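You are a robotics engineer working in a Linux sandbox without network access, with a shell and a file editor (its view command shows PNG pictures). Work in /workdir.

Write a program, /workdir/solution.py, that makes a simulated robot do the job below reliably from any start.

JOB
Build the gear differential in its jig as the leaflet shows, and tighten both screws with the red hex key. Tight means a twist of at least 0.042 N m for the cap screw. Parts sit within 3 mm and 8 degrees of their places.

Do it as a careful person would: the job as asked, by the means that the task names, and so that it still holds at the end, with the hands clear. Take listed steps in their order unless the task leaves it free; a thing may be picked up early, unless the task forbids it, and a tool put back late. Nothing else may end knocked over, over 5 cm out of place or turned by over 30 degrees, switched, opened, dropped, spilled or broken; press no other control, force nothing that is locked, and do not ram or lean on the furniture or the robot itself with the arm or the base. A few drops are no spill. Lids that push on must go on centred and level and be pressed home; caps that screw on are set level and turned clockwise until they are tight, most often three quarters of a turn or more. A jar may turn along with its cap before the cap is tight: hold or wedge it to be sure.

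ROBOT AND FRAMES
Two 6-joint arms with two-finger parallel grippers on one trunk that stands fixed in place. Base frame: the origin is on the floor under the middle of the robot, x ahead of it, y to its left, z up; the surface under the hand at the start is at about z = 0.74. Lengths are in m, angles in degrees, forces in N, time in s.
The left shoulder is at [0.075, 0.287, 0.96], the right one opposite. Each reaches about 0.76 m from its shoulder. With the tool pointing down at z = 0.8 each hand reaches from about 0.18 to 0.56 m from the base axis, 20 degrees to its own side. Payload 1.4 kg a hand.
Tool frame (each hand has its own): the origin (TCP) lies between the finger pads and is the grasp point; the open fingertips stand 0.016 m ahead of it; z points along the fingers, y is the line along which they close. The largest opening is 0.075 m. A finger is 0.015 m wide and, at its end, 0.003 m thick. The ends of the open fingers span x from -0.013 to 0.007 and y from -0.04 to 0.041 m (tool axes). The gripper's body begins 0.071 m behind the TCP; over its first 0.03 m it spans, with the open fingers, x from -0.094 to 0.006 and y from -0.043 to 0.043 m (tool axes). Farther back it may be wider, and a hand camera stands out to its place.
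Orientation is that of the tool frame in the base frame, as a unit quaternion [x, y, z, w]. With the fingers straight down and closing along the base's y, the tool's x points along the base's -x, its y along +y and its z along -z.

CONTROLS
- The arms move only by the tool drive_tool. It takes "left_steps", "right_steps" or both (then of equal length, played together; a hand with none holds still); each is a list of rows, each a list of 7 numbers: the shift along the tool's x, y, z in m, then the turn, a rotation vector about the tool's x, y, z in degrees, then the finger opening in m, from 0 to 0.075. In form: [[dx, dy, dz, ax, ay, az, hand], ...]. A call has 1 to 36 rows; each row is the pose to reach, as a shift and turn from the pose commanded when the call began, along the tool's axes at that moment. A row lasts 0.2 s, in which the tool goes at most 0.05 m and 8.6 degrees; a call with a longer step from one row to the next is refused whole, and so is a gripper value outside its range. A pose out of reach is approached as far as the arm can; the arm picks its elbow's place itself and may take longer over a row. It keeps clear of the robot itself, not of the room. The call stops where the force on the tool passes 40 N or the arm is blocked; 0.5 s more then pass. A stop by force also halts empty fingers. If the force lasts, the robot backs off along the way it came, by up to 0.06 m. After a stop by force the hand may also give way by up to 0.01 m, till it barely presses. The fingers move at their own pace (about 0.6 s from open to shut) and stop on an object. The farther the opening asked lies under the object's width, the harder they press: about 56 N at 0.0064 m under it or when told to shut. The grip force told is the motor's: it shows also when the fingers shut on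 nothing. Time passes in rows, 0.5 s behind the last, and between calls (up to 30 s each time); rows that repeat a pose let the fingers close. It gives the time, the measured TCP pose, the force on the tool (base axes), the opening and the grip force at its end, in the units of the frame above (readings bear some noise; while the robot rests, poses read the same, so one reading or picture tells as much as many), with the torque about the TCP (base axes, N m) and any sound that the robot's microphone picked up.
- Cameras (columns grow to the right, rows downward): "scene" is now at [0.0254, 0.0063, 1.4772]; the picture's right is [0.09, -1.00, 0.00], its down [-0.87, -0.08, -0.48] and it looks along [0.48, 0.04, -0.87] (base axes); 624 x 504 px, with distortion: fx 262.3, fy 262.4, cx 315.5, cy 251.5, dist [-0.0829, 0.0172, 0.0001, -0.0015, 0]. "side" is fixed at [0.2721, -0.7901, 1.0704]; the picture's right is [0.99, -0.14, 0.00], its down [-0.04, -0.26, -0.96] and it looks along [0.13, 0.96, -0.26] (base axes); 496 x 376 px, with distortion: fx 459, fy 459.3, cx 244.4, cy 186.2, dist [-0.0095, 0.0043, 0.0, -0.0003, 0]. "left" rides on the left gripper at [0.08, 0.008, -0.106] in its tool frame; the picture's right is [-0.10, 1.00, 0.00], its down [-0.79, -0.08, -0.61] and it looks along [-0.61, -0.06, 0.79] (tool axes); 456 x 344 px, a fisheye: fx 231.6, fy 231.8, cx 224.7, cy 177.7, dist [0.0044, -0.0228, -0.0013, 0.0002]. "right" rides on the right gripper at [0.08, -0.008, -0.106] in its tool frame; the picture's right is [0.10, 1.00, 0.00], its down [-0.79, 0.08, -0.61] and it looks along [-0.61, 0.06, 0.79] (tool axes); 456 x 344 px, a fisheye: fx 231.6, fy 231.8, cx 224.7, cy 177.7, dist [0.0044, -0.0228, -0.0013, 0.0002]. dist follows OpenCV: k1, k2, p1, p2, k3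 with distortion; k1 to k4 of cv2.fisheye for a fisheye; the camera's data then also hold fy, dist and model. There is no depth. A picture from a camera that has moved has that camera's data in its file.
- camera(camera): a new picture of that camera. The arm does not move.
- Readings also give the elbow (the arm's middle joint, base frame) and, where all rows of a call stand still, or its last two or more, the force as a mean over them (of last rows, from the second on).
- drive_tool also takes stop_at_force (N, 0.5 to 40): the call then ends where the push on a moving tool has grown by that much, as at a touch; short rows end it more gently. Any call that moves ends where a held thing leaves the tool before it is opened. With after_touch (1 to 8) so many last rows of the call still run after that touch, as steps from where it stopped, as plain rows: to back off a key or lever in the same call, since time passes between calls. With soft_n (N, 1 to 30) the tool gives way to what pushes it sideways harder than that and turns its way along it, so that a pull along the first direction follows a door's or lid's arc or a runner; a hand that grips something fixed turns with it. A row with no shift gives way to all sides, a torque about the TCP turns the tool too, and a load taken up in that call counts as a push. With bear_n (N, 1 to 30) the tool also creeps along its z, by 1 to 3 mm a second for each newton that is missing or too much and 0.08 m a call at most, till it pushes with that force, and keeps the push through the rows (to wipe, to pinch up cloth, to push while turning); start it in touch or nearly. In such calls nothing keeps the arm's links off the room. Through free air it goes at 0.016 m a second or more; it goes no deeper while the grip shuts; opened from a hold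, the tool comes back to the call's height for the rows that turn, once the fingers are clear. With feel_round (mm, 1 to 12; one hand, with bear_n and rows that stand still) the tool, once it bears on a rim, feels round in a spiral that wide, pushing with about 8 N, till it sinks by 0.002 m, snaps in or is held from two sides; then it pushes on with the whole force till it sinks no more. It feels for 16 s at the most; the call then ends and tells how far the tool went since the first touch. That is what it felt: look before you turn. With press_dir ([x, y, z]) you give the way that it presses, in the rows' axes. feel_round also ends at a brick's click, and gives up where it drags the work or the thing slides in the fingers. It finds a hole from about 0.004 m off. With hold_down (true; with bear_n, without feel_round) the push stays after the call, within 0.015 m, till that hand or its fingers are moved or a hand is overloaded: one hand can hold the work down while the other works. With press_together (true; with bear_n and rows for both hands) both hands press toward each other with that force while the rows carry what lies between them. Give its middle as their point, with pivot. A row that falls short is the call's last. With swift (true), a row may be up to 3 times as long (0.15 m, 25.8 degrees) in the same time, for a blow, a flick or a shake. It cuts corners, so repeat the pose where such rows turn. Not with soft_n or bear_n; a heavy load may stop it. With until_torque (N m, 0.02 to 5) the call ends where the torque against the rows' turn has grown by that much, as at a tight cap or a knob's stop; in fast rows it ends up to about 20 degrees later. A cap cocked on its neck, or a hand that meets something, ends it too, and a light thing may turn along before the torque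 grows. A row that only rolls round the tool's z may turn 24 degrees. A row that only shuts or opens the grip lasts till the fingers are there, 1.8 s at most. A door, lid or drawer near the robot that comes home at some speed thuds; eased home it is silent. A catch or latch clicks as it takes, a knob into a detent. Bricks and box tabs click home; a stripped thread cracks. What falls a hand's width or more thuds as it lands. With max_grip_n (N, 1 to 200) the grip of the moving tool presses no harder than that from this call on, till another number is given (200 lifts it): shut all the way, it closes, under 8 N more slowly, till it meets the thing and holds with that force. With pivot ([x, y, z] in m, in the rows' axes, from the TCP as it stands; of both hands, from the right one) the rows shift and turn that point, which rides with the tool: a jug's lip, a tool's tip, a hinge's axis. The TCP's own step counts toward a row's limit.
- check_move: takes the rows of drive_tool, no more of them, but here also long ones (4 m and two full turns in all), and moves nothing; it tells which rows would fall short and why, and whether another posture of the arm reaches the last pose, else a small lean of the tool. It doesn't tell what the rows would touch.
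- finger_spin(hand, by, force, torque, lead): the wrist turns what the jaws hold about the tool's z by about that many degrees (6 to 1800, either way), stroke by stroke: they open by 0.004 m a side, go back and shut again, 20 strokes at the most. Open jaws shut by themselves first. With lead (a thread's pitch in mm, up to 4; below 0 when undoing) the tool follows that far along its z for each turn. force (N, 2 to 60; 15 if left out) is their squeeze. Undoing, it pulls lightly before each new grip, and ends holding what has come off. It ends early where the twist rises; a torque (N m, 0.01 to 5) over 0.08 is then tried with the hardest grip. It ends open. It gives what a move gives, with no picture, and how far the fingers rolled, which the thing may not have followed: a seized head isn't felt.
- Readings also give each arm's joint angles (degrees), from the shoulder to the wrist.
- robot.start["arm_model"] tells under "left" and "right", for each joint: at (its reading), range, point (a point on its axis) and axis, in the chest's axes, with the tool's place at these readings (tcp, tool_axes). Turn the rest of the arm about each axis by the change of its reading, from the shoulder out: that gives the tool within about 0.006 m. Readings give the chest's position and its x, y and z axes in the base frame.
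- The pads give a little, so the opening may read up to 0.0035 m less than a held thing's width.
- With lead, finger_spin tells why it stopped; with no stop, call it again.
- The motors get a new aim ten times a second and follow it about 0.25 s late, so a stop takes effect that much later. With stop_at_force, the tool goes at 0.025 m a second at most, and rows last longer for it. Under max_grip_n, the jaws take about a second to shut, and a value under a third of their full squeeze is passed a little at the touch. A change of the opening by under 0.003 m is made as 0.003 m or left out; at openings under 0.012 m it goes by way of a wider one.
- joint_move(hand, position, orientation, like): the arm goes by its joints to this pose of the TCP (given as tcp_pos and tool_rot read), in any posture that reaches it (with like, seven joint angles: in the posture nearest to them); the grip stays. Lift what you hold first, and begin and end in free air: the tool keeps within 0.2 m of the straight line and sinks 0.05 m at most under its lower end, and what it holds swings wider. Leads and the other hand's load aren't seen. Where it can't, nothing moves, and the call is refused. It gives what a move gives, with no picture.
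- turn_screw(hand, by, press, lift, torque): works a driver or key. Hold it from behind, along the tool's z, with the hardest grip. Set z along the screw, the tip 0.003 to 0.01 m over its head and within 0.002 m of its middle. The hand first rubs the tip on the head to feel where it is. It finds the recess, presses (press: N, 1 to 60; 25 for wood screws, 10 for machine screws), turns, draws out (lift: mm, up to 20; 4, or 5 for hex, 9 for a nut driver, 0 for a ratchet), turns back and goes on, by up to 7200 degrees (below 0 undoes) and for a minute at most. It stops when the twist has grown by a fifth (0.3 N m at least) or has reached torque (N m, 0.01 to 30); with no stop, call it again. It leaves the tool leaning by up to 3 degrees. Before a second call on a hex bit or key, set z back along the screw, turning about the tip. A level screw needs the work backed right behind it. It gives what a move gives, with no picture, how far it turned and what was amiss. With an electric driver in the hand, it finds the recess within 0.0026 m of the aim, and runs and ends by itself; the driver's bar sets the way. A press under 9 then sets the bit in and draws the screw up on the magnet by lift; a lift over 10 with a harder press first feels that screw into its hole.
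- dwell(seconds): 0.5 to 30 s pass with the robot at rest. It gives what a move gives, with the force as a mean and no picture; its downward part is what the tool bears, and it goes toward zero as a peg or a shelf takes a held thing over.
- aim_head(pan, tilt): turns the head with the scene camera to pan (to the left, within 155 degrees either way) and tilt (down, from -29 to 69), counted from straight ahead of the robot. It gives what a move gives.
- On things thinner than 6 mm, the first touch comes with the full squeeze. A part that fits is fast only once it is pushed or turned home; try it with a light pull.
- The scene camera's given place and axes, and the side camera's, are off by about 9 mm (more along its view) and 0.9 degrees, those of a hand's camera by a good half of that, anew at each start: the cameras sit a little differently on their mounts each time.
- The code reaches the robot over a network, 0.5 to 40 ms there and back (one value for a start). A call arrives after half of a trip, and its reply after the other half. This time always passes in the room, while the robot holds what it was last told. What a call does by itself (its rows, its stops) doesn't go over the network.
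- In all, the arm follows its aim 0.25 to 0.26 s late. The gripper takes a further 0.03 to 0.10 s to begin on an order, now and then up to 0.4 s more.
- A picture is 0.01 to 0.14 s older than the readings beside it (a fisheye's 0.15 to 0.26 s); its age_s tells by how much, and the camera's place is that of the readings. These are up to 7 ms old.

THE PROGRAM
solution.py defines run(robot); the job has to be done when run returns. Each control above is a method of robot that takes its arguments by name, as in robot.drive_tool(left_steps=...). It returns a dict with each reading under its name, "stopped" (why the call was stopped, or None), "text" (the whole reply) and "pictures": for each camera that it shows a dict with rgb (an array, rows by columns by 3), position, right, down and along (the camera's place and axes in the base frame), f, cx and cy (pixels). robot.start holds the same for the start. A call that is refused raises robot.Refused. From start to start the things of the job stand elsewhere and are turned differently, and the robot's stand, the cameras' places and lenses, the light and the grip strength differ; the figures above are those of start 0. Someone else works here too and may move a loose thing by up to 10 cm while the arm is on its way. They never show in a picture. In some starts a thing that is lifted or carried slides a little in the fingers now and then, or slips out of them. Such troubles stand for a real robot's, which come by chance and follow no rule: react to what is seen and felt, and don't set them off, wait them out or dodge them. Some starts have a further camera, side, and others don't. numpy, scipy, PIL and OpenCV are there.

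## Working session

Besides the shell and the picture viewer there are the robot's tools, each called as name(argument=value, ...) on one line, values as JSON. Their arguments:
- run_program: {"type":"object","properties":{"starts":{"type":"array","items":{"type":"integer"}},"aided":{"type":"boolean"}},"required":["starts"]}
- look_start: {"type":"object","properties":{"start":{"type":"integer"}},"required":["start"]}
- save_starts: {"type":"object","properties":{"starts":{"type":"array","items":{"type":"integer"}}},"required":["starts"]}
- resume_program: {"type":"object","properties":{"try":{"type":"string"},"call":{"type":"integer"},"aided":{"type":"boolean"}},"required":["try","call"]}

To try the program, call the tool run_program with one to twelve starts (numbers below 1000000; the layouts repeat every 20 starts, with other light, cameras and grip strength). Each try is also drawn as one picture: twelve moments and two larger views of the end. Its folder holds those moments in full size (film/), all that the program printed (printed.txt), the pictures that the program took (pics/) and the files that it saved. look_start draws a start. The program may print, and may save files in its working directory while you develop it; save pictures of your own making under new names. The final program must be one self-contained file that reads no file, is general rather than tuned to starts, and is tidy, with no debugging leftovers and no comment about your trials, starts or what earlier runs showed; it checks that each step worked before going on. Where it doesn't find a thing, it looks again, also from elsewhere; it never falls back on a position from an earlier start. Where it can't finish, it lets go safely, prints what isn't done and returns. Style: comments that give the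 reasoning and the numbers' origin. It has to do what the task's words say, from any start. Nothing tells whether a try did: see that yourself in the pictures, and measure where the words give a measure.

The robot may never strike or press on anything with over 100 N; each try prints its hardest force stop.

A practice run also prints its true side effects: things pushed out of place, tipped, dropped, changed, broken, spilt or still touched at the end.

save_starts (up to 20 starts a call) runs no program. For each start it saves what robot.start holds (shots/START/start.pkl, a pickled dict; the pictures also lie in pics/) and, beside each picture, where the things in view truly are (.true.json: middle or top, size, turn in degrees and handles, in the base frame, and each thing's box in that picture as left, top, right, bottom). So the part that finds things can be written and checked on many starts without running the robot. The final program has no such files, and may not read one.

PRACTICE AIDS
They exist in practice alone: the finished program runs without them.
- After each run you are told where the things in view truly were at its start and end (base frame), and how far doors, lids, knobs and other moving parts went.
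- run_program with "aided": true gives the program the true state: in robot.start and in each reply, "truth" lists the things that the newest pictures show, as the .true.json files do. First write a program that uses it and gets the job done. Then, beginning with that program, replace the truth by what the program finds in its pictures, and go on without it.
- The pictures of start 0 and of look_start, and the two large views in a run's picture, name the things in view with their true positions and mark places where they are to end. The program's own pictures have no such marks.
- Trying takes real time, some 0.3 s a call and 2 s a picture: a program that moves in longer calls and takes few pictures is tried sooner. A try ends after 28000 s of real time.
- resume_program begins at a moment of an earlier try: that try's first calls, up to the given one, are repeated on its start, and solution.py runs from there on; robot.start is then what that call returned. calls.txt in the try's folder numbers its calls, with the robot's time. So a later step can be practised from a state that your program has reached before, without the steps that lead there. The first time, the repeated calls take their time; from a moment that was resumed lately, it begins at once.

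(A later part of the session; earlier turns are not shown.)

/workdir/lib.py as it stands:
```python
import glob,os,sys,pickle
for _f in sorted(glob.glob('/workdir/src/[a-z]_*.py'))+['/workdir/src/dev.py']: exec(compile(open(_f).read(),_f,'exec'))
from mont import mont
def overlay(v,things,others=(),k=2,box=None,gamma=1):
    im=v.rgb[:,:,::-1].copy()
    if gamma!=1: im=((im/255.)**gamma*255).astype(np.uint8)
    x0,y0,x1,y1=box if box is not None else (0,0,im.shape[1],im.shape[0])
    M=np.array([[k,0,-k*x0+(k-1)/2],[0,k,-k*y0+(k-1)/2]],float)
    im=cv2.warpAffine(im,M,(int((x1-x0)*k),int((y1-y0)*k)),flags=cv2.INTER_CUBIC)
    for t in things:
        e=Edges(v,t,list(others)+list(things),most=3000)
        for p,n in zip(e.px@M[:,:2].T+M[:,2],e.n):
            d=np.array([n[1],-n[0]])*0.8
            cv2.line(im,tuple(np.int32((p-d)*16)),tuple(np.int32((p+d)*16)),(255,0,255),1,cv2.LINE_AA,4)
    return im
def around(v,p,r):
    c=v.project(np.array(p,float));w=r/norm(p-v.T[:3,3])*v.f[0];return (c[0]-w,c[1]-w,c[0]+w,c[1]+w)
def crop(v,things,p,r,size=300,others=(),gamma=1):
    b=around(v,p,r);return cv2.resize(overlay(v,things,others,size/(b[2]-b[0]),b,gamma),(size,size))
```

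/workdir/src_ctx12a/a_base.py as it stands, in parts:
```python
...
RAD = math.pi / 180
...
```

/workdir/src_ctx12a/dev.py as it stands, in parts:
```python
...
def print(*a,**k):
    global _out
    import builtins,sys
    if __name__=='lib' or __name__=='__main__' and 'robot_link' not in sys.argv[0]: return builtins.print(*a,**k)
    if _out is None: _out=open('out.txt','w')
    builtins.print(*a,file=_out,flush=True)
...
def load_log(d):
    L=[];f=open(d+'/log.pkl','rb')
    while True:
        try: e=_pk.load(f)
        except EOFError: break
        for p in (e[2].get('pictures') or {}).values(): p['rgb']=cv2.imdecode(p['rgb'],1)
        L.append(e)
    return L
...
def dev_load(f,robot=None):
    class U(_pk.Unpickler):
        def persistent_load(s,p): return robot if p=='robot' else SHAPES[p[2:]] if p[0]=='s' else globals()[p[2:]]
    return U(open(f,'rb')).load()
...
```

```bash
cd /workdir && cat src/j_handle.py
```

```text
# ---------------------------------------------------------------------------- taking parts

class Hold:
    """A way to hold a part: the point between the pads (mm along its axis), the width there, and how far the
    fingertips reach past that point; the squeeze, and the closing directions that work (degrees).

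    Let go on the table within `sway` degrees of upright the part rights itself (below 0: it can't stand); it lies
    at a tilt of `lying`. A part that the closing jaws turn square is `span` wide before.
    """

    def __init__(self, height, width, past, sway=0, lying=90, force=200, turns=range(0, 360, 15), flip=False, span=0):
        self.point, self.width, self.past, self.span = height * MM * Z, width * MM, past * MM, max(span, width) * MM
        self.sway, self.lying, self.force, self.turns = sway, lying, force, turns
        self.upright = rx(math.pi) if flip else np.eye(3)
        self.eased = max(self.width + 0.006, 0.014)  # the opening that lets go; under 12 mm the jaws swing wider

    def grip(self, turn, lean, depth=1.0, side=0.0):
        """The tool in the part's frame; `depth` scales the reach past the point, `side` (mm) moves it off the middle."""
        R = self.upright @ pointing([0, 0, 0], turn, lean)[:3, :3]
        return frame(self.point, R) @ frame([side * MM, 0, depth * self.past - 0.016])

    def tilt(self, R):
        """By how many degrees a part turned by R is off upright."""
        return math.acos(np.clip(R[2, :3] @ self.upright[:, 2], -1, 1)) / RAD

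    def has(self, opening):
        """Whether the jaws' reading fits this part; the pads give by up to 2 mm."""
        return -0.003 < opening - self.width < 0.0015


HOLDS = {"case": Hold(31, 54, 8, 8), "lower sun": Hold(32, 28, 4.5, 0, 72),
         "cross": Hold(4.7, 27.8, 2.2, 25, turns=range(0, 360, 90)), "upper sun": Hold(9, 8, 8, 15, 108, flip=True),
         "gasket": Hold(0.75, 54.2, 2.5, 25, force=6), "ring": Hold(16.5, 19.4, 5, 20),
         "first screw": Hold(16, 6.6, 3, 0, 84), "second screw": Hold(16, 6.6, 3, 0, 84),
         "key": Hold(86, 13.2, 20, -9, turns=(0, 180)), "bearing": Hold(4.5, 31.8, 3.5, 25), "cup": Hold(12, 16, 6, 15)}
TWISTED_KEY = Hold(86, 13.2, 20, -9, turns=(-15, 15, 165, 195), span=29)  # it turns freely in its holder
FALLEN_KEY = Hold(86, 54.5, 5, -9, turns=(90, 270))  # lying flat, only the ends of its handle are free
SHANK = Hold(6, 3.4, 4, -9, 45, flip=True)  # a screw that stands on its head is let go aslant, so that it topples
CREPT = 1.3  # pixels by which the key's handle has to shift in a picture; changing light shifts it by up to 0.8
HANDLE = Shape([box("red", 77, 95.4, 57.3, 16)], 6)  # the key's handle with a margin round it

# Where the full hold has no room, shallower ones and ones by a fingertip's corner may do: depth, side and cost.
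VARIANTS = ((1, 0, 0), (0.6, 0, 0.8), (0.6, -3, 1.1), (0.6, 3, 1.1), (0.3, 0, 1.7), (0.3, -3.5, 2), (0.3, 3.5, 2))
SHAKY = 24 * RAD  # with its elbow bent by less, the arm does not come to rest after a small step
LEANS = [*range(-130, -50, 10), *range(-50, 51, 5), *range(60, 131, 10)]

# `grip` is the tool in the part's frame, `opening` the jaws' on the way there, `place` where the part is to go.
Plan = collections.namedtuple("Plan", "cost hand hold grip opening place")


def hold_for(thing):
    if thing.name == "key" and thing.T[2, 2] < 0.7:
        return FALLEN_KEY
    return SHANK if thing.name in SCREWS and thing.T[2, 2] < -0.7 else HOLDS[thing.name]


def backed(T, by):
    """The tool's pose T drawn back half upward and half along itself, square to the closing line."""
    way = Z - T[:3, 2]
    return lifted(T, by * unit(way - (way @ T[:3, 1]) * T[:3, 1]))


def likelier(view, old, new, scene):
    """Whether a picture's colours side with a thing's new pose wherever the old one would look different."""
    px = view.project(np.concatenate([apply(t.T, t.shape.skin) for t in (old, new)]))
    px = np.stack(np.meshgrid(*np.linspace(px.min(0), px.max(0), 70).T), -1).reshape(-1, 2)
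    px, rest = px[view.usable(px)], [t for t in scene if t.name != old.name]
    a, b = (trace([t] + rest, view.T[:3, 3], view.rays(px))[1] for t in (old, new))
    differ = norm(a - b, axis=1) > 60
    if differ.sum() < 40:
        return False
    seen = view.sample(px[differ])
    likelier.last = differ.sum(), (norm(seen - b[differ], axis=1) < norm(seen - a[differ], axis=1)).mean()  #dev
    return (norm(seen - b[differ], axis=1) < norm(seen - a[differ], axis=1)).mean() > 0.55


def sliding(thing, tool, point):
    """The covariance of a thing's pose if it may have slid between the pads and turned about its `point` there."""
    axes = np.kron(np.eye(2), tool[:3, :3])
    axes[:3, 3:] = np.cross(tool[:3, :3].T, thing.centre() - apply(thing.T, point)).T
    return axes @ spread([1.5, 0.2, 2], [0.4, 4, 0.4]) @ axes.T


def slid(view, thing, tool, scene):
    """The pose and its covariance if a picture shows that a thing has slid between the pads, else None."""
    axes, before = np.kron(np.eye(2), tool[:3, :3]), agreement([Edges(view, thing, scene)])
    for size in (1, 2.5) if before < 0.3 else (1,):
        trial = thing.at(thing.T)
        slip = axes @ spread([1.5 * size, 0.3, 2 * size], [1, 5 * size, 1]) @ axes.T + spread([0, 0, 2 * size], 0)
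        after, cov = fit_thing(trial, [view], scene, slip)
        likelier.last = None  #dev
        sure = after > max(0.35, before + 0.15) and likelier(view, thing, trial, scene)
        if after > before + 0.1 or before < 0.3: print("   watch %.2f %.2f" % (before, after), (gap(trial.T, thing.T) * SC).round(1), likelier.last, "SLIP" * bool(sure))  #dev
        if sure:
            return trial.T, cov
    return None


def crept(view, earlier, key, hand):
    """The key's pose and its covariance if it has slid between the pads since an earlier picture, else None.

    Little but the plain handle shows, so the two pictures' redness is matched there, not its edges.
    """
    px = np.stack(np.indices(view.free.shape)[::-1], -1)[::2, ::2].reshape(-1, 2).astype(float)
    px, tool, pivot = px[view.usable(px)], hand.tool(), apply(key.T, hand.hold.point)
    rays = view.rays(px)
    depth, _, which = trace([Thing("handle", HANDLE, key.T), hand.body()[0]], view.T[:3, 3], rays)
    px, pts = px[which == 0], (view.T[:3, 3] + depth[:, None] * rays)[which == 0]
    if len(px) < 30:
        return None
    ways = np.broadcast_arrays(tool[:3, 0], tool[:3, 2], np.cross(tool[:3, 1], pts - pivot))
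    flow = np.stack([view.project(pts + 1e-5 * way) - px for way in ways], -1) / 1e-5

    def redness(picture, at):
        red, green, _ = picture.sample(at[None], 1.2)[0].T
        return ((red - green) / (red + green + 20)).clip(0.1, 0.45)

    d, before, info = np.zeros(3), redness(earlier, px), np.diag(np.array([2 * MM, 2 * MM, 4 * RAD]) ** -2)
    for _ in range(12):
        at = px + flow @ d
        slope = np.stack([redness(view, at + step) - redness(view, at - step) for step in 0.5 * np.eye(2)], -1)
        J, r = np.einsum("ni,nij->nj", slope, flow), before - redness(view, at)
        w = 1 / (1 + (r / 0.04) ** 2) / 0.03 ** 2
        d += np.linalg.solve(J.T @ (J * w[:, None]) + info, J.T @ (w * r) - info @ d)
    if np.mean((flow @ d) ** 2) > 0.6 ** 2: print("   crept %.2f" % np.mean((flow @ d) ** 2) ** 0.5, (d * [1e3, 1e3, 57.3]).round(1), len(px))  #dev
    pixels = math.sqrt(np.mean((flow @ d) ** 2))
    if pixels < hand.alarm:
        return None
    # Before a reddish background the match is off by up to 4 pixels: a smaller shift only calls for a second
    # look, and each call makes the next one harder.
    d, hand.alarm = d * (pixels > 4.5), min(1.35 * hand.alarm, 4.5)
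    T = frame(pivot + tool[:3, :3] @ [d[0], 0, d[1]], rot(d[2] * tool[:3, 1])) @ frame(-pivot) @ key.T
    return T, sliding(key, tool, hand.hold.point) * 0.4 ** 2


class Handler(Stock):
    """Plans grips, picks parts up with them, and puts them down."""

    def __init__(self, robot):
        super().__init__(robot)
        self.homes, self.tried = {}, []

    def strain(self, hand, T, *more):
        """How awkward a working pose is for the arm, from 0; infinite if it or one of `more` is out of reach."""
        q = hand.joints_for(T, 5 * RAD)
        others = [hand.joints_for(pose, 4 * RAD) for pose in more] if q is not None else [None]
        if any(other is None for other in others):
            return math.inf
        spare = np.minimum(q - hand.chain.lo, hand.chain.hi - q)
        spare[0], spare[2] = spare[0] + 10 * RAD, min(joints[2] for joints in [q] + others) - hand.chain.crank - 18 * RAD
        shaky = (max(0, SHAKY + 6 * RAD - q[2] + hand.chain.crank) / (4 * RAD)) ** 2
        return np.maximum(0, 1 - spare / (25 * RAD)) ** 2 @ [1, 1, 1.3, 1, 1, 1] + 0.1 * abs(q[5]) + 0.3 * abs(q[4]) + shaky

    def crowding(self, hand, T, fingers, name):
        """How close a working pose comes to other things than the named one, from 0 to 2.3; infinite if it touches."""
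        q = hand.joints_for(T, 2 * RAD)
        room = -1 if q is None else self.room(hand, q, fingers, None, (name, "left", "right"), far=0.009)
        return 1.5 * (math.exp(-room / 0.0025) + math.exp(-room / 0.0007)) if room > 0.0003 else math.inf

    def plan(self, thing, hold, uses):
        """The cheapest Plan for taking a thing with a hold, or None.

        `uses(hand, grip)` lists what the job can do with a grip, each as its cost and the thing's pose at its place.
        Reach is quickly checked and room slowly, so room is checked in the order of the other costs.
        """
        options, best, least = [], None, 2.0
        for hand, lean, turn in itertools.product(self.hands, LEANS, hold.turns):
            grip = hold.grip(turn, lean)
            T = thing.T @ grip
            if T[2, 2] < -0.4 and abs(T[2, 1]) < 0.62:
                cost = self.strain(hand, T, backed(T, 0.05), lifted(T, 0.04)) + abs(lean) / 25 + 2 * (1 + T[2, 2])
                # A way that was tried before has failed, so one at least 25 degrees from it is preferred.
                cost += sum(1.5 for who, R in self.tried if who is hand and (R * T[:3, :3]).sum() > 2.8)
                options += [(cost + more + variant[2], hand, (turn, lean, *variant[:2]), place)
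                            for more, place in (uses(hand, grip) if cost < math.inf else ()) for variant in VARIANTS]
        openings = {min(0.075, max(0.014, hold.span + gap)): cost for gap, cost in ((0.016, 0), (0.009, 0.3))}
        swept = {opening: finger_shape(hold.width, opening) for opening in [*openings, hold.eased]}
        loose, takes, leaves = finger_shape(hold.span + 0.003), {}, {}

        def taking(hand, T):
            fingers, palm, _ = hand.body(T, loose)
            if apart(fingers, thing, 0.002) > 0.0001 and apart(palm, thing, 0.005) > 0.004:
                for opening, cost in openings.items():
                    cost += self.crowding(hand, T, swept[opening], thing.name)
                    if cost < math.inf and self.crowding(hand, backed(T, 0.016), swept[opening], thing.name) < math.inf:
                        yield cost, opening

        for cost, hand, way, place in sorted(options, key=lambda option: option[0]):
            if best and cost + 0.6 * least > best.cost:
                break
            grip = hold.grip(*way)
            if (hand, way) not in takes:
                takes[hand, way] = min(taking(hand, thing.T @ grip), default=(math.inf, None))
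            tight, opening = takes[hand, way]
            if opening:
                key = hand, *(place @ grip).round(4).ravel()
                if key not in leaves:
                    leaves[key] = self.crowding(hand, place @ grip, swept[hold.eased], thing.name)
                tight += leaves[key]
                least = min(least, tight)
                if cost + tight < (best.cost if best else math.inf):
                    best = Plan(cost + tight, hand, hold, grip, opening, place)
        return best

    def placing(self, places, rise, shunned):
        """The `uses` for `plan` when a thing is to come down from `rise` above to any of some poses.

        Fingers that close along the vector `shunned` add its length to the cost.
        """
        rated = {}

        def uses(hand, grip):
            for place in places:
                T = place @ grip
                key = hand, *T.round(4).ravel()
                if key not in rated:
                    rated[key] = self.strain(hand, T, lifted(T, rise)) + abs(T[:3, 1] @ shunned)
                if rated[key] < math.inf:
                    yield rated[key], place
        return uses

    def free_spots(self, name):
        """Three bare places on the table, as far from other things as may be, that both hands reach well."""
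        xy = np.stack(np.meshgrid(np.arange(0.25, 0.52, 0.02), np.arange(-0.16, 0.17, 0.02)), -1).reshape(-1, 2)
        xy = xy[within(self.table, xy, 0.05)]
        pts = np.c_[xy, np.full(len(xy), TABLE + 0.005)]
        clear = np.min([norm(xy[:, None] - apply(t.T, t.shape.skin[::3])[:, :2], axis=2).min(1)
                        for t in [*self.things.values(), *self.walls] if t.name != name], 0)
        clear[np.min([self.things[mark].distance(pts) for mark in MARKS], 0) < 0] = 0
        cost = 6 * np.exp(-clear / 0.035) + [sum(min(1.5, self.strain(
            hand, pointing(p + 0.04 * Z, bearing(hand.chain.base, p)))) for hand in self.hands) for p in pts]
        spots = []
        for _ in range(3):
            spots.append(pts[cost.argmin()])
            cost += 9 * (norm(pts - spots[-1], axis=1) < 0.09)
        return spots

    def resting(self, thing, hold, most=4):
        """The `uses` for `plan` when a thing is to be put on a free spot: upright if that can be done, else lying."""
        spots, rated = self.free_spots(thing.name), {}

        def rest(spot, roll, pitch, grip):
            T = pointing(spot, roll, pitch) @ inv(grip)
            return lifted(T, np.r_[(spot - thing.at(T).centre())[:2], TABLE - lowest(thing.at(T))])

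        def ways(hand, grip):
            for pitch in range(-60, 61, 5):
                tilt = hold.tilt(pointing(Z, 0, pitch) @ inv(grip))
                cost = tilt / 25 + 3 * (hold.sway == 0) if tilt < hold.sway + 2.6 else 5 if abs(tilt - hold.lying) < 8 else None
                for i, roll in itertools.product(range(len(spots)), range(0, 360, 20)) if cost is not None else ():
                    T = rest(spots[i], roll, pitch, grip) @ grip
                    yield cost + 0.7 * i + 2 * (1 + T[2, 2]) + self.strain(hand, T, lifted(T, 0.04), backed(T, 0.04)), i, roll, pitch, tilt > 35

        def uses(hand, grip):
            key = hand, *(grip[2, :3]).round(3)
            if key not in rated:
                # The best ways, upright and lying, of each 40 degrees of turn, as the room may rule some out.
                found = sorted(way for way in ways(hand, grip) if way[0] < math.inf)
                rated[key] = [way for lying in (False, True) for way in sorted(
                    {(way[1], way[2] // 40): way for way in found[::-1] if way[4] == lying}.values())[:most]]
            return [(cost, rest(spots[i], roll, pitch, grip)) for cost, i, roll, pitch, _ in rated[key]]
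        return uses

    def confirm(self, hand, thing):
        score = self.look(hand, thing).scores[thing.name]
        if score is not None and score < 0.13:
            raise Trouble(f"the {thing.name} is no longer where it was")

    def take(self, thing, plan):
        """Picks a thing up and lifts it clear of whatever it stood in."""
        _, hand, hold, grip, opening, _ = plan
        dev_plan(thing, plan)  #dev
        allow, near = np.r_[0.7 * MM, 0.7 * MM, 1.0 * MM, [1.5 * RAD] * 3], min(hold.past, 0.01) + 0.014
        self.park(self.other(hand))
        hand.jaws, hand.hold, hand.alarm = opening, hold, CREPT
        self.tried.append((hand, (thing.T @ grip)[:3, :3]))
        self.travel(hand, backed(thing.T @ grip, 0.045))
        self.confirm(hand, thing)
        hand.slide(backed(thing.T @ grip, near))
        self.confirm(hand, thing)
        hand.settle(backed(thing.T @ grip, near), thing.centre(), allow * [2, 2, 4, 1, 1, 1], 3)
        hand.slide(backed(thing.T @ grip, 0.002), 0.008)
        for _ in range(2):
            self.look(hand, thing)
            hand.settle(thing.T @ grip, apply(thing.T, hold.point), allow)
        if thing.name in SCREWS and abs(thing.T[2, 2]) < 0.7:
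            # Fingertips a millimetre too high would squeeze a lying screw out downward, so they go down to the table.
            hand.touch_down(thing.centre(), lowest(hand.body()[0]) - lowest(thing), 1)
        hand.grip(0, hold.force)
        print("gripped", hand.opening, (gap(hand.tool(), thing.T @ grip) * SC).round(1))  #dev
        self.homes[thing.name], self.sightings[thing.name] = thing.T.copy(), []
        for board in MARKS[1:]:
            self.world.loosen(self.things[board], spread([0.2, 0.2, 0], [0, 0, 0.1]))
        if not hold.has(hand.opening):
            hand.grip(opening)
            self.world.loosen(thing, spread(1.5, 3))
            raise Trouble(f"the grip on the {thing.name} failed")

        # The pads centre the part and square it; a round one keeps its turn about its own axis.
        held = inv(hand.tool()) @ thing.T
        point, axis, square = apply(held, hold.point), held[:3, 2], len(hold.turns) <= 4
        turn = np.cross(held[:3, :3] @ (grip[:3, 1].round() if square else grip[:3, 1]), Y)
        turn -= (turn @ axis) * axis * (not square)
        thing.T = hand.tool() @ frame(point * [1, 0, 1], rot(turn)) @ frame(-point) @ held
        axes = np.kron(np.eye(2), hand.tool()[:3, :3])
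        self.world.put(thing, axes @ spread([0.4, 0.5, 0.4], [1.5, 1, 1.5]) @ axes.T, hand)
        hand.seen = self.look(hand, *[thing] * (thing.name != "key"))
        hand.withdraw(lifted(hand.tool(), 0.048 if thing.name == "key" else 0.035))
        self.watch(hand, True)
        print("in hand", hand.opening, (gap(inv(hand.tool()) @ thing.T @ grip, np.eye(4)) * SC).round(1))  #dev

    def watch(self, hand, measure=False, view=None):
        """Checks in a picture, by default a new one, that the held part has not slid in the fingers.

        The hand's camera always sees the part from the same side, so its errors would add up from picture to
        picture; the part is measured anew only where it has plainly moved, or if that is asked for. Of the key
        it mostly sees just the handle, which tells too little of the tip.
        """
        thing = self.world.held(hand)
        if not hand.hold.has(hand.opening):
            raise Trouble(f"the {thing.name} has slipped out")
        view = view or self.look(hand)
        view.T, key = hand.tool() @ hand.eye(), thing.name == "key"
        moved = crept(view, hand.seen, thing, hand) if key else slid(view, thing, hand.tool(), self.world.scene(hand))
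        if moved:
            thing.T, hand.unsure = moved[0], True
            self.world.put(thing, moved[1] + spread(0.2, 0.5), hand)
        elif measure and not key:
            self.world.measure(hand, view, thing, PRESENT)
        view.cache, hand.seen = {}, view

    def sight(self, hand, doubt):
        """Sets the held key's tip right from side to side, where its own hand's last picture shows the shaft's length."""
        key, view, world = self.things["key"], hand.seen, self.world
        tip, trial = key.T[:3, 3], key.at(key.T)
        side = unit(np.cross(key.T[:3, 2], tip - view.T[:3, 3]))
        print("   sight px %.0f" % norm(np.diff(view.project(apply(key.T, [0 * Z, 0.065 * Z])), axis=0)))  #dev
        if norm(np.diff(view.project(apply(key.T, [0 * Z, 0.065 * Z])), axis=0)) < 0.25 * view.f[0]:
            return
        if fit_thing(trial, [view], world.scene(hand), spread(0.8, 1))[0] > 0.55:
            world.loosen(key, spread(0.4, 0.6) * doubt ** 2)
            A = side[None] @ world.leverage(key, tip)[:3]
            A[:, world.slot[hand.name]] -= side @ hand.leverage(tip, True)[:3]
            print("   sight %.2f" % (side @ (trial.T[:3, 3] - tip) * 1e3))  #dev
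            world.correct(A, A @ world.P @ A.T + (0.3 * MM) ** 2, [side @ (trial.T[:3, 3] - tip)], 0)

    def swivel(self, hand, view):
        """Turns the held key between the pads if the other hand's picture clearly asks for that.

        Its shaft can be so faint against the table that a fit finds it only from close by.
        """
        key, tool, scene = self.things["key"], hand.tool(), self.world.scene(self.other(hand))
        pivot, ray = apply(key.T, hand.hold.point), unit(key.centre() - view.T[:3, 3])
        cov = spread(0.8, 0.6) + sliding(key, tool, hand.hold.point) * 0.3 ** 2
        cov[:3, :3] += np.outer(ray, ray) * (3 * MM) ** 2
        trials = [key.at(frame(pivot, rot(angle * RAD * tool[:3, 1])) @ frame(-pivot) @ key.T) for angle in range(-8, 9, 2)]
        scores = np.array([fit_thing(trial, [view], scene, cov)[0] for trial in trials])
        far = np.array([norm(np.cross((trial.T - key.T)[:3, 3], ray)) > 1.5 * MM for trial in trials])
        print("   swivel", scores.round(2), far * 1)  #dev
        if (scores * far).max() > max(0.45, (scores * ~far).max() + 0.04):
            best = trials[(scores * far).argmax()]
            key.T = lifted(best.T, ray * (ray @ (key.centre() - best.centre())))
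            self.world.grips["key"] = hand, inv(tool) @ key.T

    def observe(self, hand, point, doubt=1):
        """Has the other hand look at the held part near `point`; the holding hand's camera can't tell its distance."""
        thing, other = self.world.held(hand), self.other(hand)
        self.watch(hand)
        if thing.name == "key":
            self.sight(hand, doubt)
            cov = sliding(thing, hand.tool(), hand.hold.point)
        else:
            ray, cov = unit(thing.centre() - (hand.tool() @ hand.eye())[:3, 3]), spread(0.4, [1, 1, 0.5])
            cov[:3, :3] += np.outer(ray, ray) * (2 * MM) ** 2
        before = self.world.grips[thing.name][1]  #dev
        best, afresh = 0, thing.name == "key" and doubt == 1
        for course, slope in ((0, 20), (25, 35), (-25, 35)):
            if best < 0.35:
                self.world.loosen(thing, cov * doubt ** 2)
            # Hands get closest side by side, so the part is viewed near the picture's edge.
            for view in self.behold(other, point, course, slope, 0.26, across=-math.copysign(0.9, other.chain.base[1])):
                if afresh:
                    self.swivel(hand, view)
                best, view.cache = max(best, self.world.measure(other, view, thing, 0.28) or 0), {}
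                print("   seen %.2f" % best, self.world.last and (self.world.last[0] * SC).round(1))  #dev
            if best > (0.6 if afresh else 0.35):
                break
        self.watch(hand, True)
        print("   observed", (gap(thing.T, hand.tool() @ before) * SC).round(1), "at point", ((apply(thing.T @ inv(hand.tool() @ before), point) - point) * 1e3).round(1))  #dev
        self.park(other)
        hand.unsure = False

    def show(self, hand, point):
        """Like `observe`, but first turns a slender part about `point` so that it is seen along the closing line.

        Both its sliding and the holding camera's blind direction lie square to that line.
        """
        if self.world.held(hand).name not in SCREWS + ("key",):
            return self.observe(hand, point)
        start, best = lifted(hand.tool(), 0.012), math.copysign(20 * RAD, -hand.chain.base[1])

        def free(T):
            q = hand.joints_for(T, 4 * RAD)
            return q is not None and q[2] - hand.chain.crank > SHAKY and self.room(hand, q, None, self.load(hand), far=0.005) > 0.003

        turn = wrap(best - math.atan2(-start[0, 1], start[1, 1]), math.pi)
        ways = [[hand.tool(), *itertools.takewhile(free, (turned(start, point, angle * f) for f in np.linspace(0, 1, 19)))]
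                for angle in (turn, turn - math.copysign(math.pi, turn))]
        way = max(ways, key=lambda way: round(abs(way[-1][:3, 1] @ rz(best) @ Y), 1))
        print("   show", round(turn / RAD), [len(w) for w in ways], len(way))  #dev
        hand.glide(hand.follow(way))
        self.observe(hand, point + 0.012 * Z + 0.03 * Z * (self.world.held(hand).name == "key"))
        hand.glide(hand.follow(way[::-1]))

    def let_go(self, hand, T, cov, rise=0.04):
        """Opens the fingers, takes the part to be at T from now on, and draws the hand up."""
        thing = self.world.held(hand)
        for _ in range(3):
            hand.grip(hand.hold.eased)
            if hand.opening > hand.hold.eased - 0.0012:
                break
            # Fingertips that can't open are inside a bore and would lift what is round them, so they rise a little first.
            print("   blocked", hand.opening)  #dev
            hand.grip(max(0, hand.hold.width - 0.004))
            hand.withdraw(lifted(hand.tool(), 0.003))
        thing.T, hand.unsure = T.copy(), False
        self.world.put(thing, cov)
        self.last_seen[thing.name] = thing.centre()
        hand.withdraw(backed(hand.tool(), rise))

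    def set_down(self, hand, T):
        """Stands the held thing down at T, on the table or a board."""
        thing = self.world.held(hand)

        def goal(up):
            return lifted(T @ inv(self.world.grips[thing.name][1]), up)

        self.travel(hand, goal(0.035))
        self.watch(hand)
        hand.slide(goal(0.005), 0.01)
        self.watch(hand)
        hand.settle(goal(0.003), T[:3, 3], np.r_[3 * MM, 3 * MM, 1.5 * MM, [1.5 * RAD] * 3], 4)
        hand.touch_down(thing.centre(), lowest(thing) - lowest(thing.at(T)) + 0.001, 1)
        print("   set down", (gap(thing.T, T) * SC).round(1))  #dev
        self.let_go(hand, thing.T, spread(2, 5))
```

```bash
cd /workdir && grep -n -E "settle|feel" runs/041_start216/out.txt | tail -70 | cut -c1-190; echo; grep -c . runs/041_start216/out.txt; grep -E "CHECKPOINT" runs/041_start216/out.txt; cat t53.py | head -40
```

```text
563:  settle 0 [ 0.41  0.48  0.61 -0.99  1.44  0.36]
570:  settle gives up 5 [ 0.02  0.05  1.08 -0.55  0.37  2.14]
573:  settle gives up 4 [ 0.23 -0.11 -0.44 -0.74  0.22  4.85]
597:  settle 2 [-0.27  0.08  1.13  0.11  0.   -0.01]
599:  settle 6 [-0.37 -0.13 -0.37 -0.04  0.42  0.06]
601:  settle 0 [-0.05 -0.63 -0.4  -0.03  0.5  -0.  ]
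624:  settle 7 [ 3.17  3.15  4.4  -0.82  0.7  -1.34]
626: feel  504  503 top -1.2 shift [-0.  -1.6  0. ] hover [-1.3 -0.8  0.5] read [-1.4 -2.9 -1.2] off [-0.3 -3.7  0.3] drift [0. 0. 0.]
630:  settle 7 [ 2.31  1.9   2.38 -0.85  0.92  0.11]
632: feel  504  505 top -0.9 shift [0. 0. 0.] hover [-1.8 -1.1  1. ] read [-3.2 -2.5 -2. ] off [-2.8 -2.8 -0.1] drift [0. 0. 0.]
636:  settle 7 [ 1.08  1.07  2.68 -0.99  1.37 -1.87]
638: feel  504  506 top -0.9 shift [-0.2 -0.5  0. ] hover [-0.8 -0.6  1.6] read [-2.4 -2.9 -1.8] off [-1.6 -2.8  0.1] drift [-0.2 -0.2  0. ]
642:  settle 7 [ 0.33  0.57  1.89 -1.27  0.95  0.4 ]
644: feel  504  504 top -0.9 shift [-0.5 -0.5  0. ] hover [-0.5 -0.5 -0.4] read [-1.2 -0.4 -3.2] off [-0.3 -0.4 -1.3] drift [-0.5 -0.5  0. ]
648:  settle 7 [ 1.95  2.04  2.19 -1.02  0.47  0.43]
650: feel  478  479 top -1.2 shift [-0.5 -0.5  0. ] hover [-0.8 -0.2 -1.7] read [-1.4 -0.6 -4. ] off [-0.6 -0.5 -2.2] drift [-0.4 -0.5  0. ]
662:  settle 7 [ 1.89  1.2   3.85 -0.75  0.9   1.16]
664: feel  502  501 top -1.3 shift [-0.5 -0.5  0. ] hover [-1.1 -0.2 -0.6] read [-2.  -0.9 -3.9] off [-0.5 -0.6 -2.3] drift [-0.4 -0.5  0. ]
695:  settle 7 [ 2.4   1.71  1.89 -1.35  1.55 -1.57]
697: feel  502  501 top -1.9 shift [-0.5 -2.1  0. ] hover [ 0.4 -0.   1.9] read [-0.4 -2.8 -1.4] off [ 1.  -2.9  0.4] drift [-0.4 -0.5  0. ]
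701:  settle 7 [ 0.9   1.47  0.49 -0.92  0.83 -1.08]
703: feel  502  504 top -1.5 shift [-0.5 -0.5  0. ] hover [-1.5 -1.8  0. ] read [-1.7 -1.9 -1.4] off [-1.  -1.9  0.1] drift [-0.4 -0.5  0. ]
707:  settle 7 [ 2.7   3.03  1.92 -1.25  1.08 -2.29]
709: feel  502  501 top -1.4 shift [-0.5 -0.5  0. ] hover [0.3 0.  0. ] read [ 0.8 -0.  -1.7] off [ 1.3  0.6 -0. ] drift [-0.6 -0.7  0. ]
713:  settle 7 [ 1.41  1.77  2.81 -1.19  0.83 -0.9 ]
715: feel  502  504 top -1.4 shift [-0.5 -0.5  0. ] hover [-1.5 -1.6  0.7] read [-2.8 -2.6 -1.9] off [-2.  -1.7  0.1] drift [-0.3 -0.5  0. ]
719:  settle 7 [ 1.71  0.91  3.64 -1.6   1.27 -1.42]
721: feel  502  504 top -1.4 shift [-0.5 -0.5  0. ] hover [-0.7 -0.6  1.7] read [-2.2 -2.4 -1.8] off [-1.2 -2.8  0. ] drift [-0.6 -0.7  0. ]
725:  settle 7 [ 1.31  1.41  4.33 -1.56  1.12  0.77]
727: feel  502  502 top -1.4 shift [-0.5 -0.5  0. ] hover [-1.1 -0.5 -1.2] read [-1.2 -0.3 -3.9] off [-0.2 -0.3 -2.4] drift [-0.7 -1.   0. ]
738:  settle 7 [ 0.82  1.01  2.78 -1.03  1.37  0.75]
740: feel  500  499 top -1.6 shift [-0.2 -0.5  0. ] hover [-1.2 -1.7  0.6] read [-1.5 -2.6 -1.8] off [-0.7 -2.4 -0.1] drift [-0.7 -1.   0. ]
744:  settle 7 [ 1.86  1.85  2.66 -1.53  1.2  -1.23]
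746: feel  500  503 top -1.7 shift [-0.2 -0.5  0. ] hover [-0.8 -0.5 -0.4] read [-0.7 -0.1 -4.3] off [-0.5 -0.  -2.6] drift [-0.9 -1.   0. ]
757:  settle 7 [ 1.86  1.2   4.06 -1.36  1.15  0.64]
759: feel  496  496 top -2.0 shift [-0.2 -0.2  0. ] hover [-1.6 -0.6 -1.2] read [-1.6  0.1 -4.1] off [-0.3 -0.1 -2.6] drift [-0.9 -1.   0. ]
770:  settle 7 [ 1.35  2.09  1.15 -1.29  1.03 -1.35]
772: feel  500  499 top -2.3 shift [-0.2 -0.2  0. ] hover [-0.  -0.6 -0.1] read [ 0.5 -0.5 -1.9] off [ 1.2 -0.2 -0.2] drift [-0.9 -1.   0. ]
776:  settle 7 [ 2.68  2.67  2.89 -1.02  0.68 -1.81]
778: feel  500  499 top -2.4 shift [-0.2 -0.2  0. ] hover [ 0.3 -2.  -0.3] read [ 0.8 -1.5 -1.8] off [ 0.6 -0.7 -0.2] drift [-0.6 -1.   0. ]
782:  settle 7 [ 1.2   1.84  3.9  -1.68  1.1  -0.27]
784: feel  500  501 top -2.4 shift [-0.2 -0.2  0. ] hover [-0.6 -1.4 -1.6] read [-0.9 -0.1 -3.9] off [-0.6 -0.  -2.7] drift [-0.4 -1.   0. ]
795:  settle 7 [ 2.19  1.55  4.24 -1.31  1.17 -0.08]
797: feel  498  499 top -2.8 shift [-0.2 -0.2  0. ] hover [-1.2 -0.6 -1.9] read [-1.8  0.  -4.1] off [-0.4 -0.1 -2.6] drift [-0.4 -1.   0. ]
808:  settle 7 [-0.37  0.81  2.8  -1.72  1.81  0.72]
810: feel  498  497 top -3.1 shift [-0.2 -0.2  0. ] hover [-2.2 -1.   0.6] read [-3.1 -1.4 -1.8] off [-2.3 -0.3 -0.2] drift [-0.4 -1.   0. ]
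814:  settle 7 [ 0.4   1.64  2.92 -1.6   1.55  0.99]
816: feel  498  497 top -3.1 shift [-0.2 -0.2  0. ] hover [-1.9 -0.8  0.3] read [-1.3 -0.3 -4.1] off [-0.2 -0.1 -2.6] drift [-0.6 -1.   0. ]
827:  settle 7 [ 3.02  2.19  3.12 -0.92  1.17 -1.09]
829: feel  500  499 top -3.4 shift [-0.2 -0.2  0. ] hover [-1.9 -1.6 -0.7] read [-1.8 -1.1 -4.1] off [-0.3 -0.3 -2.6] drift [-0.6 -1.   0. ]
840:  settle 7 [ 2.36  1.78  4.19 -1.11  0.99 -0.62]
842: feel  498  500 top -3.8 shift [-0.2 -0.2  0. ] hover [-1.  -0.7  0.1] read [-1.5 -0.8 -4.2] off [-0.3 -0.2 -2.7] drift [-0.6 -1.   0. ]
853:  settle 7 [ 1.78  1.97  2.36 -1.12  0.93  0.2 ]
855: feel  498  499 top -4.1 shift [-0.2 -0.2  0. ] hover [-1.1 -2.  -0.2] read [-1.3 -0.6 -4.2] off [-0.2 -0.3 -2.7] drift [-0.6 -1.   0. ]
866:  settle 7 [ 2.27  2.44  5.1  -1.07  1.02 -2.23]
868: feel  498  498 top -4.5 shift [-0.2 -0.2  0. ] hover [-1.4 -1.6 -0.9] read [-1.6 -1.  -4.4] off [-0.2 -0.2 -2.7] drift [-0.6 -1.   0. ]
879:  settle 7 [ 2.23  2.46  3.23 -1.45  1.27 -0.59]
881: feel  500  502 top -4.8 shift [-0.2 -0.2  0. ] hover [-1.7 -1.   0.6] read [-1.8 -1.2 -4.2] off [-0.3 -0.2 -2.8] drift [-0.6 -1.   0. ]
894:  settle gives up 6 [-0.01 -0.05  1.53 -0.76  0.59 -3.81]
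896:  settle 7 [-0.34  1.51 -0.14 -0.26  0.8  -0.9 ]
927:  settle 0 [-0.09  1.38  1.18  0.11 -0.27  0.5 ]
929:  settle 7 [-0.54  0.54 -0.08 -0.44  0.82  0.15]
931:  settle 0 [-0.06  0.25 -0.11 -0.52  1.08  0.1 ]
939:  settle 7 [ 0.99  0.87  4.23 -1.49  0.4  -3.72]
941:  settle 7 [ 1.68  2.25  3.58 -3.61  1.74 -3.76]
967:  settle 0 [-0.13  0.95 -0.47  0.    0.12 -0.25]
969:  settle 5 [ 0.2   0.13 -0.16 -0.38 -0.41 -0.1 ]
971:  settle 0 [-0.    0.41  0.08 -0.52 -0.58 -0.08]
978:  settle gives up 2 [-0.29  0.2   1.17 -0.21  0.04 -0.42]
980:  settle gives up 0 [-0.34  0.14  1.22 -0.22  0.03 -0.36]

990
=== CHECKPOINT stock call 29 t 58.7 real 323 cpu 57 MB 316
=== CHECKPOINT case call 86 t 177.5 real 442 cpu 65 MB 316
=== CHECKPOINT lower sun call 121 t 233.1 real 507 cpu 70 MB 316
=== CHECKPOINT cross call 172 t 326.8 real 615 cpu 83 MB 316
=== CHECKPOINT upper sun call 210 t 382.7 real 677 cpu 88 MB 316
=== CHECKPOINT gasket call 288 t 515.3 real 830 cpu 100 MB 316
=== CHECKPOINT ring call 399 t 665.8 real 1074 cpu 109 MB 316
=== CHECKPOINT first screw call 449 t 753.8 real 1190 cpu 115 MB 316
=== CHECKPOINT second screw call 501 t 842.2 real 1297 cpu 122 MB 316
=== CHECKPOINT second screw tight call 1031 t 1664.8 real 2882 cpu 148 MB 316
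=== CHECKPOINT key back call 1059 t 1711.2 real 2928 cpu 150 MB 316
=== CHECKPOINT bearing call 1115 t 1806.9 real 3071 cpu 160 MB 316
=== CHECKPOINT cup call 1156 t 1874.3 real 3159 cpu 168 MB 316
import re,sys,glob,numpy as np
for d in sorted(glob.glob('runs/%s_*'%sys.argv[1])):
    try: L=open(d+'/out.txt').read().split('\n')
    except: continue
    R=[];lean=''
    for i,l in enumerate(L):
        if l.startswith('plan key'): lean=l.split()[2][0]+re.search(r'lean (\S+)',l)[1]
        m=re.match(r' feel +(\S+) +(\S+) top (\S+) shift \[(.*?)\] hover \[(.*?)\] read \[(.*?)\] off \[(.*?)\] drift \[(.*?)\]',l)
        if m:
            v=[np.array([float(x) for x in m[k].split()]) for k in (4,5,6,7,8)]
            if np.hypot(*v[0][:2])<1.7: R.append(np.r_[np.concatenate(v),any('creep' in x for x in L[i+1:i+3])])
    if not R: continue
    R=np.array(R);hv=R[:,3:6];med=np.median(hv,0);e=hv[:,:2]-np.outer(hv[:,2],med[:2]/med[2]);bad=np.hypot(*e.T)>0.6
    miss=(R[:,15]==0)&(R[:,11]>-1.3)
    print(d[-3:],lean,'n',len(R),'hit %.2f'%R[:,15].mean(),'badhover %.2f z %.1f hit %.2f'%(bad.mean(),hv[bad,2].mean() if bad.any() else 0,R[bad,15].mean() if bad.any() else 0),'| land miss',(R[miss&~bad,9:11]-R[miss&~bad,:2]).mean(0).round(1),(R[miss&~bad,9:11]-R[miss&~bad,:2]).std(0).round(1),'entry',(R[R[:,15]==1,9:11]-R[R[:,15]==1,:2]).mean(0).round(1) if R[:,15].any() else '','rdz %.1f'%np.median(R[miss,8]))
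```

```bash
cd /workdir && cat > t60.py <<'E'
import sys
from lib import *
d=sys.argv[1];lo=int(sys.argv[2]);hi=int(sys.argv[3])
L=load_log(d)
prev=None
for i,(name,k,r,tag) in enumerate(L):
    if lo<=i<=hi and name=='drive_tool':
        h='left' if 'left_steps' in k else 'right'
        q=np.array(r[h+'_joint angles']);
        print(i,h,len(k[h+'_steps']),'t %.1f'%r['t'],q,'dq',(q-np.array(L[i-1][2].get(h+'_joint angles',q))).round(1),np.array(r[h+'_tcp_pos'])*1e3,r[h+'_ft_force'])
E
grep -n -E "^ look|feel" runs/041_start216/out.txt | tail -50 | cut -c1-120 | head -30
```

```text
815: look 910 right flange board 0.89|jig 0.78|gear board 0.95|ring 0.75|case 0.53 
816: feel  498  497 top -3.1 shift [-0.2 -0.2  0. ] hover [-1.9 -0.8  0.3] read [-1.3 -0.3 -4.1] off [-0.2 -0.1 -2.6] dr
826: look 922 right flange board 0.89|jig 0.76|gear board 0.95|ring 0.74|case 0.50 
828: look 932 right flange board 0.88|jig 0.79|gear board 0.96|ring 0.75|case 0.48 
829: feel  500  499 top -3.4 shift [-0.2 -0.2  0. ] hover [-1.9 -1.6 -0.7] read [-1.8 -1.1 -4.1] off [-0.3 -0.3 -2.6] dr
839: look 944 right flange board 0.89|jig 0.78|gear board 0.96|ring 0.74|case 0.52 
841: look 954 right flange board 0.88|jig 0.77|gear board 0.96|ring 0.74|case 0.52 
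842: feel  498  500 top -3.8 shift [-0.2 -0.2  0. ] hover [-1.  -0.7  0.1] read [-1.5 -0.8 -4.2] off [-0.3 -0.2 -2.7] dr
852: look 966 right flange board 0.88|jig 0.81|gear board 0.95|ring 0.74|case 0.52 
854: look 976 right flange board 0.90|jig 0.79|gear board 0.96|ring 0.76|case 0.44 
855: feel  498  499 top -4.1 shift [-0.2 -0.2  0. ] hover [-1.1 -2.  -0.2] read [-1.3 -0.6 -4.2] off [-0.2 -0.3 -2.7] dr
865: look 988 right flange board 0.88|jig 0.74|gear board 0.96|ring 0.75|case 0.49 
867: look 998 right flange board 0.89|jig 0.79|gear board 0.96|ring 0.75|case 0.52 
868: feel  498  498 top -4.5 shift [-0.2 -0.2  0. ] hover [-1.4 -1.6 -0.9] read [-1.6 -1.  -4.4] off [-0.2 -0.2 -2.7] dr
878: look 1010 right flange board 0.89|jig 0.75|gear board 0.96|ring 0.73|case 0.48 
880: look 1020 right flange board 0.90|jig 0.77|gear board 0.96|ring 0.72|case 0.49 
881: feel  500  502 top -4.8 shift [-0.2 -0.2  0. ] hover [-1.7 -1.   0.6] read [-1.8 -1.2 -4.2] off [-0.3 -0.2 -2.8] dr
892: look 1033 right flange board 0.94|jig 0.95|gear board 0.95 
893: look 1035 right flange board 0.94|jig 0.90|gear board 0.94 
895: look 1042 right flange board 0.92|jig 0.88|gear board 0.94 
901: look 1057 right flange board 0.97|key 0.73 [ 0.4 -0.1 -2.6 -0.2 -0.6  0.7] v1.3 m12 
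902: look 1059 right flange board 0.94|jig 0.82|gear board 0.97|key 0.61 [ 0.3  1.  -1.4 -0.  -0.7 -0.6] v1.1 m6 
906: look 1061 right flange board 0.94|jig 0.84|bearing 0.46 [ 0.1 -0.6 -0.6  0.   0.1  0. ] v1.4 m1 
907: look 1063 right flange board 0.91|jig 0.62|bearing 0.50 [ 0.1  0.3 -1.1  0.   0.1  0. ] v1.2 m1 
908: look 1065 right flange board 0.92|jig 0.89|gear board 0.97|bearing 0.51 [ 0.1  0.  -0.6 -0.1  0.  -0. ] v1.1 m1 
925: look 1067 right flange board 0.88|bearing 0.45 [-0.1 -0.2 -0.6  0.1 -0.   0. ] v1.4 m1 
926: look 1069 right flange board 0.88|bearing 0.37 [ 0.2  0.1 -0.3  0.   0.   0. ] v1.3 m0 
928: look 1071 right flange board 0.88|bearing 0.36 [ 0.3  0.4 -0.7 -0.   0.1 -0. ] v1.3 m1 
930: look 1079 right flange board 0.89|bearing 0.44 [ 0.8  0.6 -1.  -0.1  0.3  0. ] v1.3 m3 
933: look 1081 right flange board 0.90|bearing 0.35 [ 0.6  0.6 -1.3 -0.1  0.5 -0. ] v1.3 m2 
```

```bash
cd /workdir && cat > t60.py <<'E'
import sys
from lib import *
d=sys.argv[1];lo=int(sys.argv[2]);hi=int(sys.argv[3]);h=sys.argv[4]
L=load_log(d)
c=dev_load(d+'/cp_second_screw_tight.pkl');H=getattr(c,h)
print('band',(H.band/RAD).round(2));print('stiction',(H.stiction/RAD).round(2))
for i,(name,k,r,tag) in enumerate(L):
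    if lo<=i<=hi and name=='drive_tool' and h+'_steps' in k:
        g=lambda r: np.array(r[h+'_joint angles'])
        q=g(r)
        print(i,len(k[h+'_steps']),'t %.1f'%r['t'],q,'dq',(q-g(L[i-1][2])).round(1),np.array(r[h+'_tcp_pos'])*1e3,r[h+'_ft_force'])
E
python3 t60.py runs/041_start216 950 1000 right; sed -n 60,143p src/a_base.py
```

```text
band [[0.46 1.41 1.53 0.66 0.79 0.93]
 [0.49 1.59 0.26 1.42 0.74 0.8 ]]
stiction [[[0.4  1.99 1.15 0.94 1.3  1.13]
  [0.4  1.96 1.15 1.29 1.42 1.18]]

 [[0.72 1.79 1.05 0.55 0.95 0.58]
  [0.6  1.82 0.85 1.3  0.9  0.81]]]
950 5 t 1530.0 [ 47.8  39.3   0.   68.1  68.6  66.9 -85.5] dq [ 0.  -0.6  0.   1.  -1.6  0.   3.3] [345.6  51.9 904.5] [-0.2, -0.2, -0.3]
951 5 t 1531.6 [ 47.8  38.9   0.   68.7  68.4  66.9 -86.6] dq [ 0.  -0.4  0.   0.6 -0.2  0.  -1.1] [345.4  51.5 904.6] [1.2, 0.2, 0.8]
952 5 t 1533.1 [ 47.8  38.2   0.   69.6  67.9  67.  -87.8] dq [ 0.  -0.7  0.   0.9 -0.5  0.1 -1.2] [345.3  51.1 906.1] [2.2, 1.0, 0.3]
953 4 t 1534.5 [ 47.8  38.4   0.   70.2  67.4  66.9 -87.8] dq [ 0.   0.2  0.   0.6 -0.5 -0.1  0. ] [344.8  50.5 901.8] [-0.8, -0.8, 5.2]

def wrap(a, period=2 * math.pi):
    return (a + period / 2) % period - period / 2


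def nudge(T, d):
    """T shifted by d[:3] and turned about its own origin by d[3:], in the outer axes."""
    return frame(T[:3, 3] + d[:3], rot(d[3:6]) @ T[:3, :3])


def gap(A, B):
    """The d for which nudge(B, d) is A."""
    return np.r_[A[:3, 3] - B[:3, 3], rotvec(A[:3, :3] @ B[:3, :3].T)]


class Chain:
    """Kinematics of one arm, with the link lengths taken from the robot's arm model.

    Joint vectors are in radians and mirrored for the left arm, so both arms share one set of
    formulas: azimuth, shoulder, elbow, wrist pitch, wrist swing (0 is straight) and roll.
    """

    def __init__(self, start, hand):
        m = start["arm_model"][hand]
        P, A = np.array(m["point"]), np.array(m["axis"])
        self.sign = np.array([1, 1, 1, 1, 1, 1] if A[0][2] > 0 else [-1, 1, 1, 1, -1, -1], float)
        self.base = np.array([P[0][0], P[0][1], P[1][2]]) + np.round(start["chest position"], 3)
        wrist = P[5] + A[5] * np.linalg.lstsq(np.c_[A[5], -A[6]], P[6] - P[5], rcond=None)[0][0]
        self.l = np.round([norm((P[1] - P[0])[:2]), norm(P[3] - P[1]), norm(P[4] - P[3]), norm(wrist - P[4])], 4)
        self.tip = np.array(m["tool_axes"]) @ (np.array(m["tcp"]) - wrist)
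        fore = P[4] - P[3]
        self.crank = (m["at"][1] + m["at"][3]) * RAD - math.atan2(norm(fore[:2]), fore[2])
        ends = np.array([self.joints(e) for e in np.array(m["range"]).T])
        self.lo, self.hi = ends.min(0), ends.max(0)
        # Swung farther inward, the forearm would meet the trunk.
        (self.hi if hand == "right" else self.lo)[0] = -math.copysign(75 * RAD, self.base[1])

    def joints(self, reading):
        q = np.array(reading, float)[[0, 1, 3, 4, 5, 6]]
        q[4] -= 90
        return q * self.sign * RAD

    def reading(self, q):
        q = q / self.sign / RAD
        return [q[0], q[1], 0.0, q[2], q[3], q[4] + 90, q[5]]

    def links(self, q):
        """The tool's frame, and a point on and the direction of each joint's axis."""
        R1 = rz(q[0])
        out, side = R1[:, 0], R1[:, 1]
        pts = [self.base, self.base + self.l[0] * out]
        for length, a in zip(self.l[1:], (q[1], q[1] + q[2] - self.crank, q[1] + q[2] + q[3])):
            pts.append(pts[-1] + length * (math.sin(a) * out + math.cos(a) * Z))
        R4 = R1 @ ry(q[1] + q[2] + q[3])
        R = R4 @ rx(q[4]) @ rz(q[5])
        return (frame(pts[4] + R @ self.tip, R), np.array(pts + [pts[4]]),
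                np.array([Z, side, side, side, R4[:, 0], R[:, 2]]))

    def fk(self, q):
        return self.links(q)[0]

    def jacobian(self, q):
        T, pts, axes = self.links(q)
        return np.vstack([np.cross(axes, T[:3, 3] - pts).T, axes.T])

    def ik(self, T):
        """Elbow-up joints for the tool frame T (limits unchecked), or None beyond the arm's length."""
        R = T[:3, :3]
        w = T[:3, 3] - R @ self.tip - self.base
        az = math.atan2(w[1], w[0])
        S = rz(-az) @ R
        swing = -math.asin(max(-1, min(1, S[1, 2])))
        pitch = math.atan2(S[0, 2], S[2, 2]) % (2 * math.pi)
        roll = math.atan2(S[1, 0], S[1, 1])
        u = math.hypot(w[0], w[1]) - self.l[0] - self.l[3] * math.sin(pitch)
        v = w[2] - self.l[3] * math.cos(pitch)
        a, b = self.l[1:3]
        c = (u * u + v * v - a * a - b * b) / (2 * a * b)
        if abs(c) >= 1:
            return None
        bend = math.acos(c)
        q2 = math.atan2(u, v) - math.atan2(b * math.sin(bend), a + b * c)
        q3 = bend + self.crank
        return np.array([az, q2, q3, pitch - q2 - q3, swing, roll])Traceback (most recent call last):
  File "/workdir/t60.py", line 11, in <module>
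    print(i,len(k[h+'_steps']),'t %.1f'%r['t'],q,'dq',(q-g(L[i-1][2])).round(1),np.array(r[h+'_tcp_pos'])*1e3,r[h+'_ft_force'])
                                                         ~^^^^^^^^^^^
  File "/workdir/t60.py", line 9, in <lambda>
    g=lambda r: np.array(r[h+'_joint angles'])
                         ~^^^^^^^^^^^^^^^^^^^
KeyError: 'right_joint angles'
```

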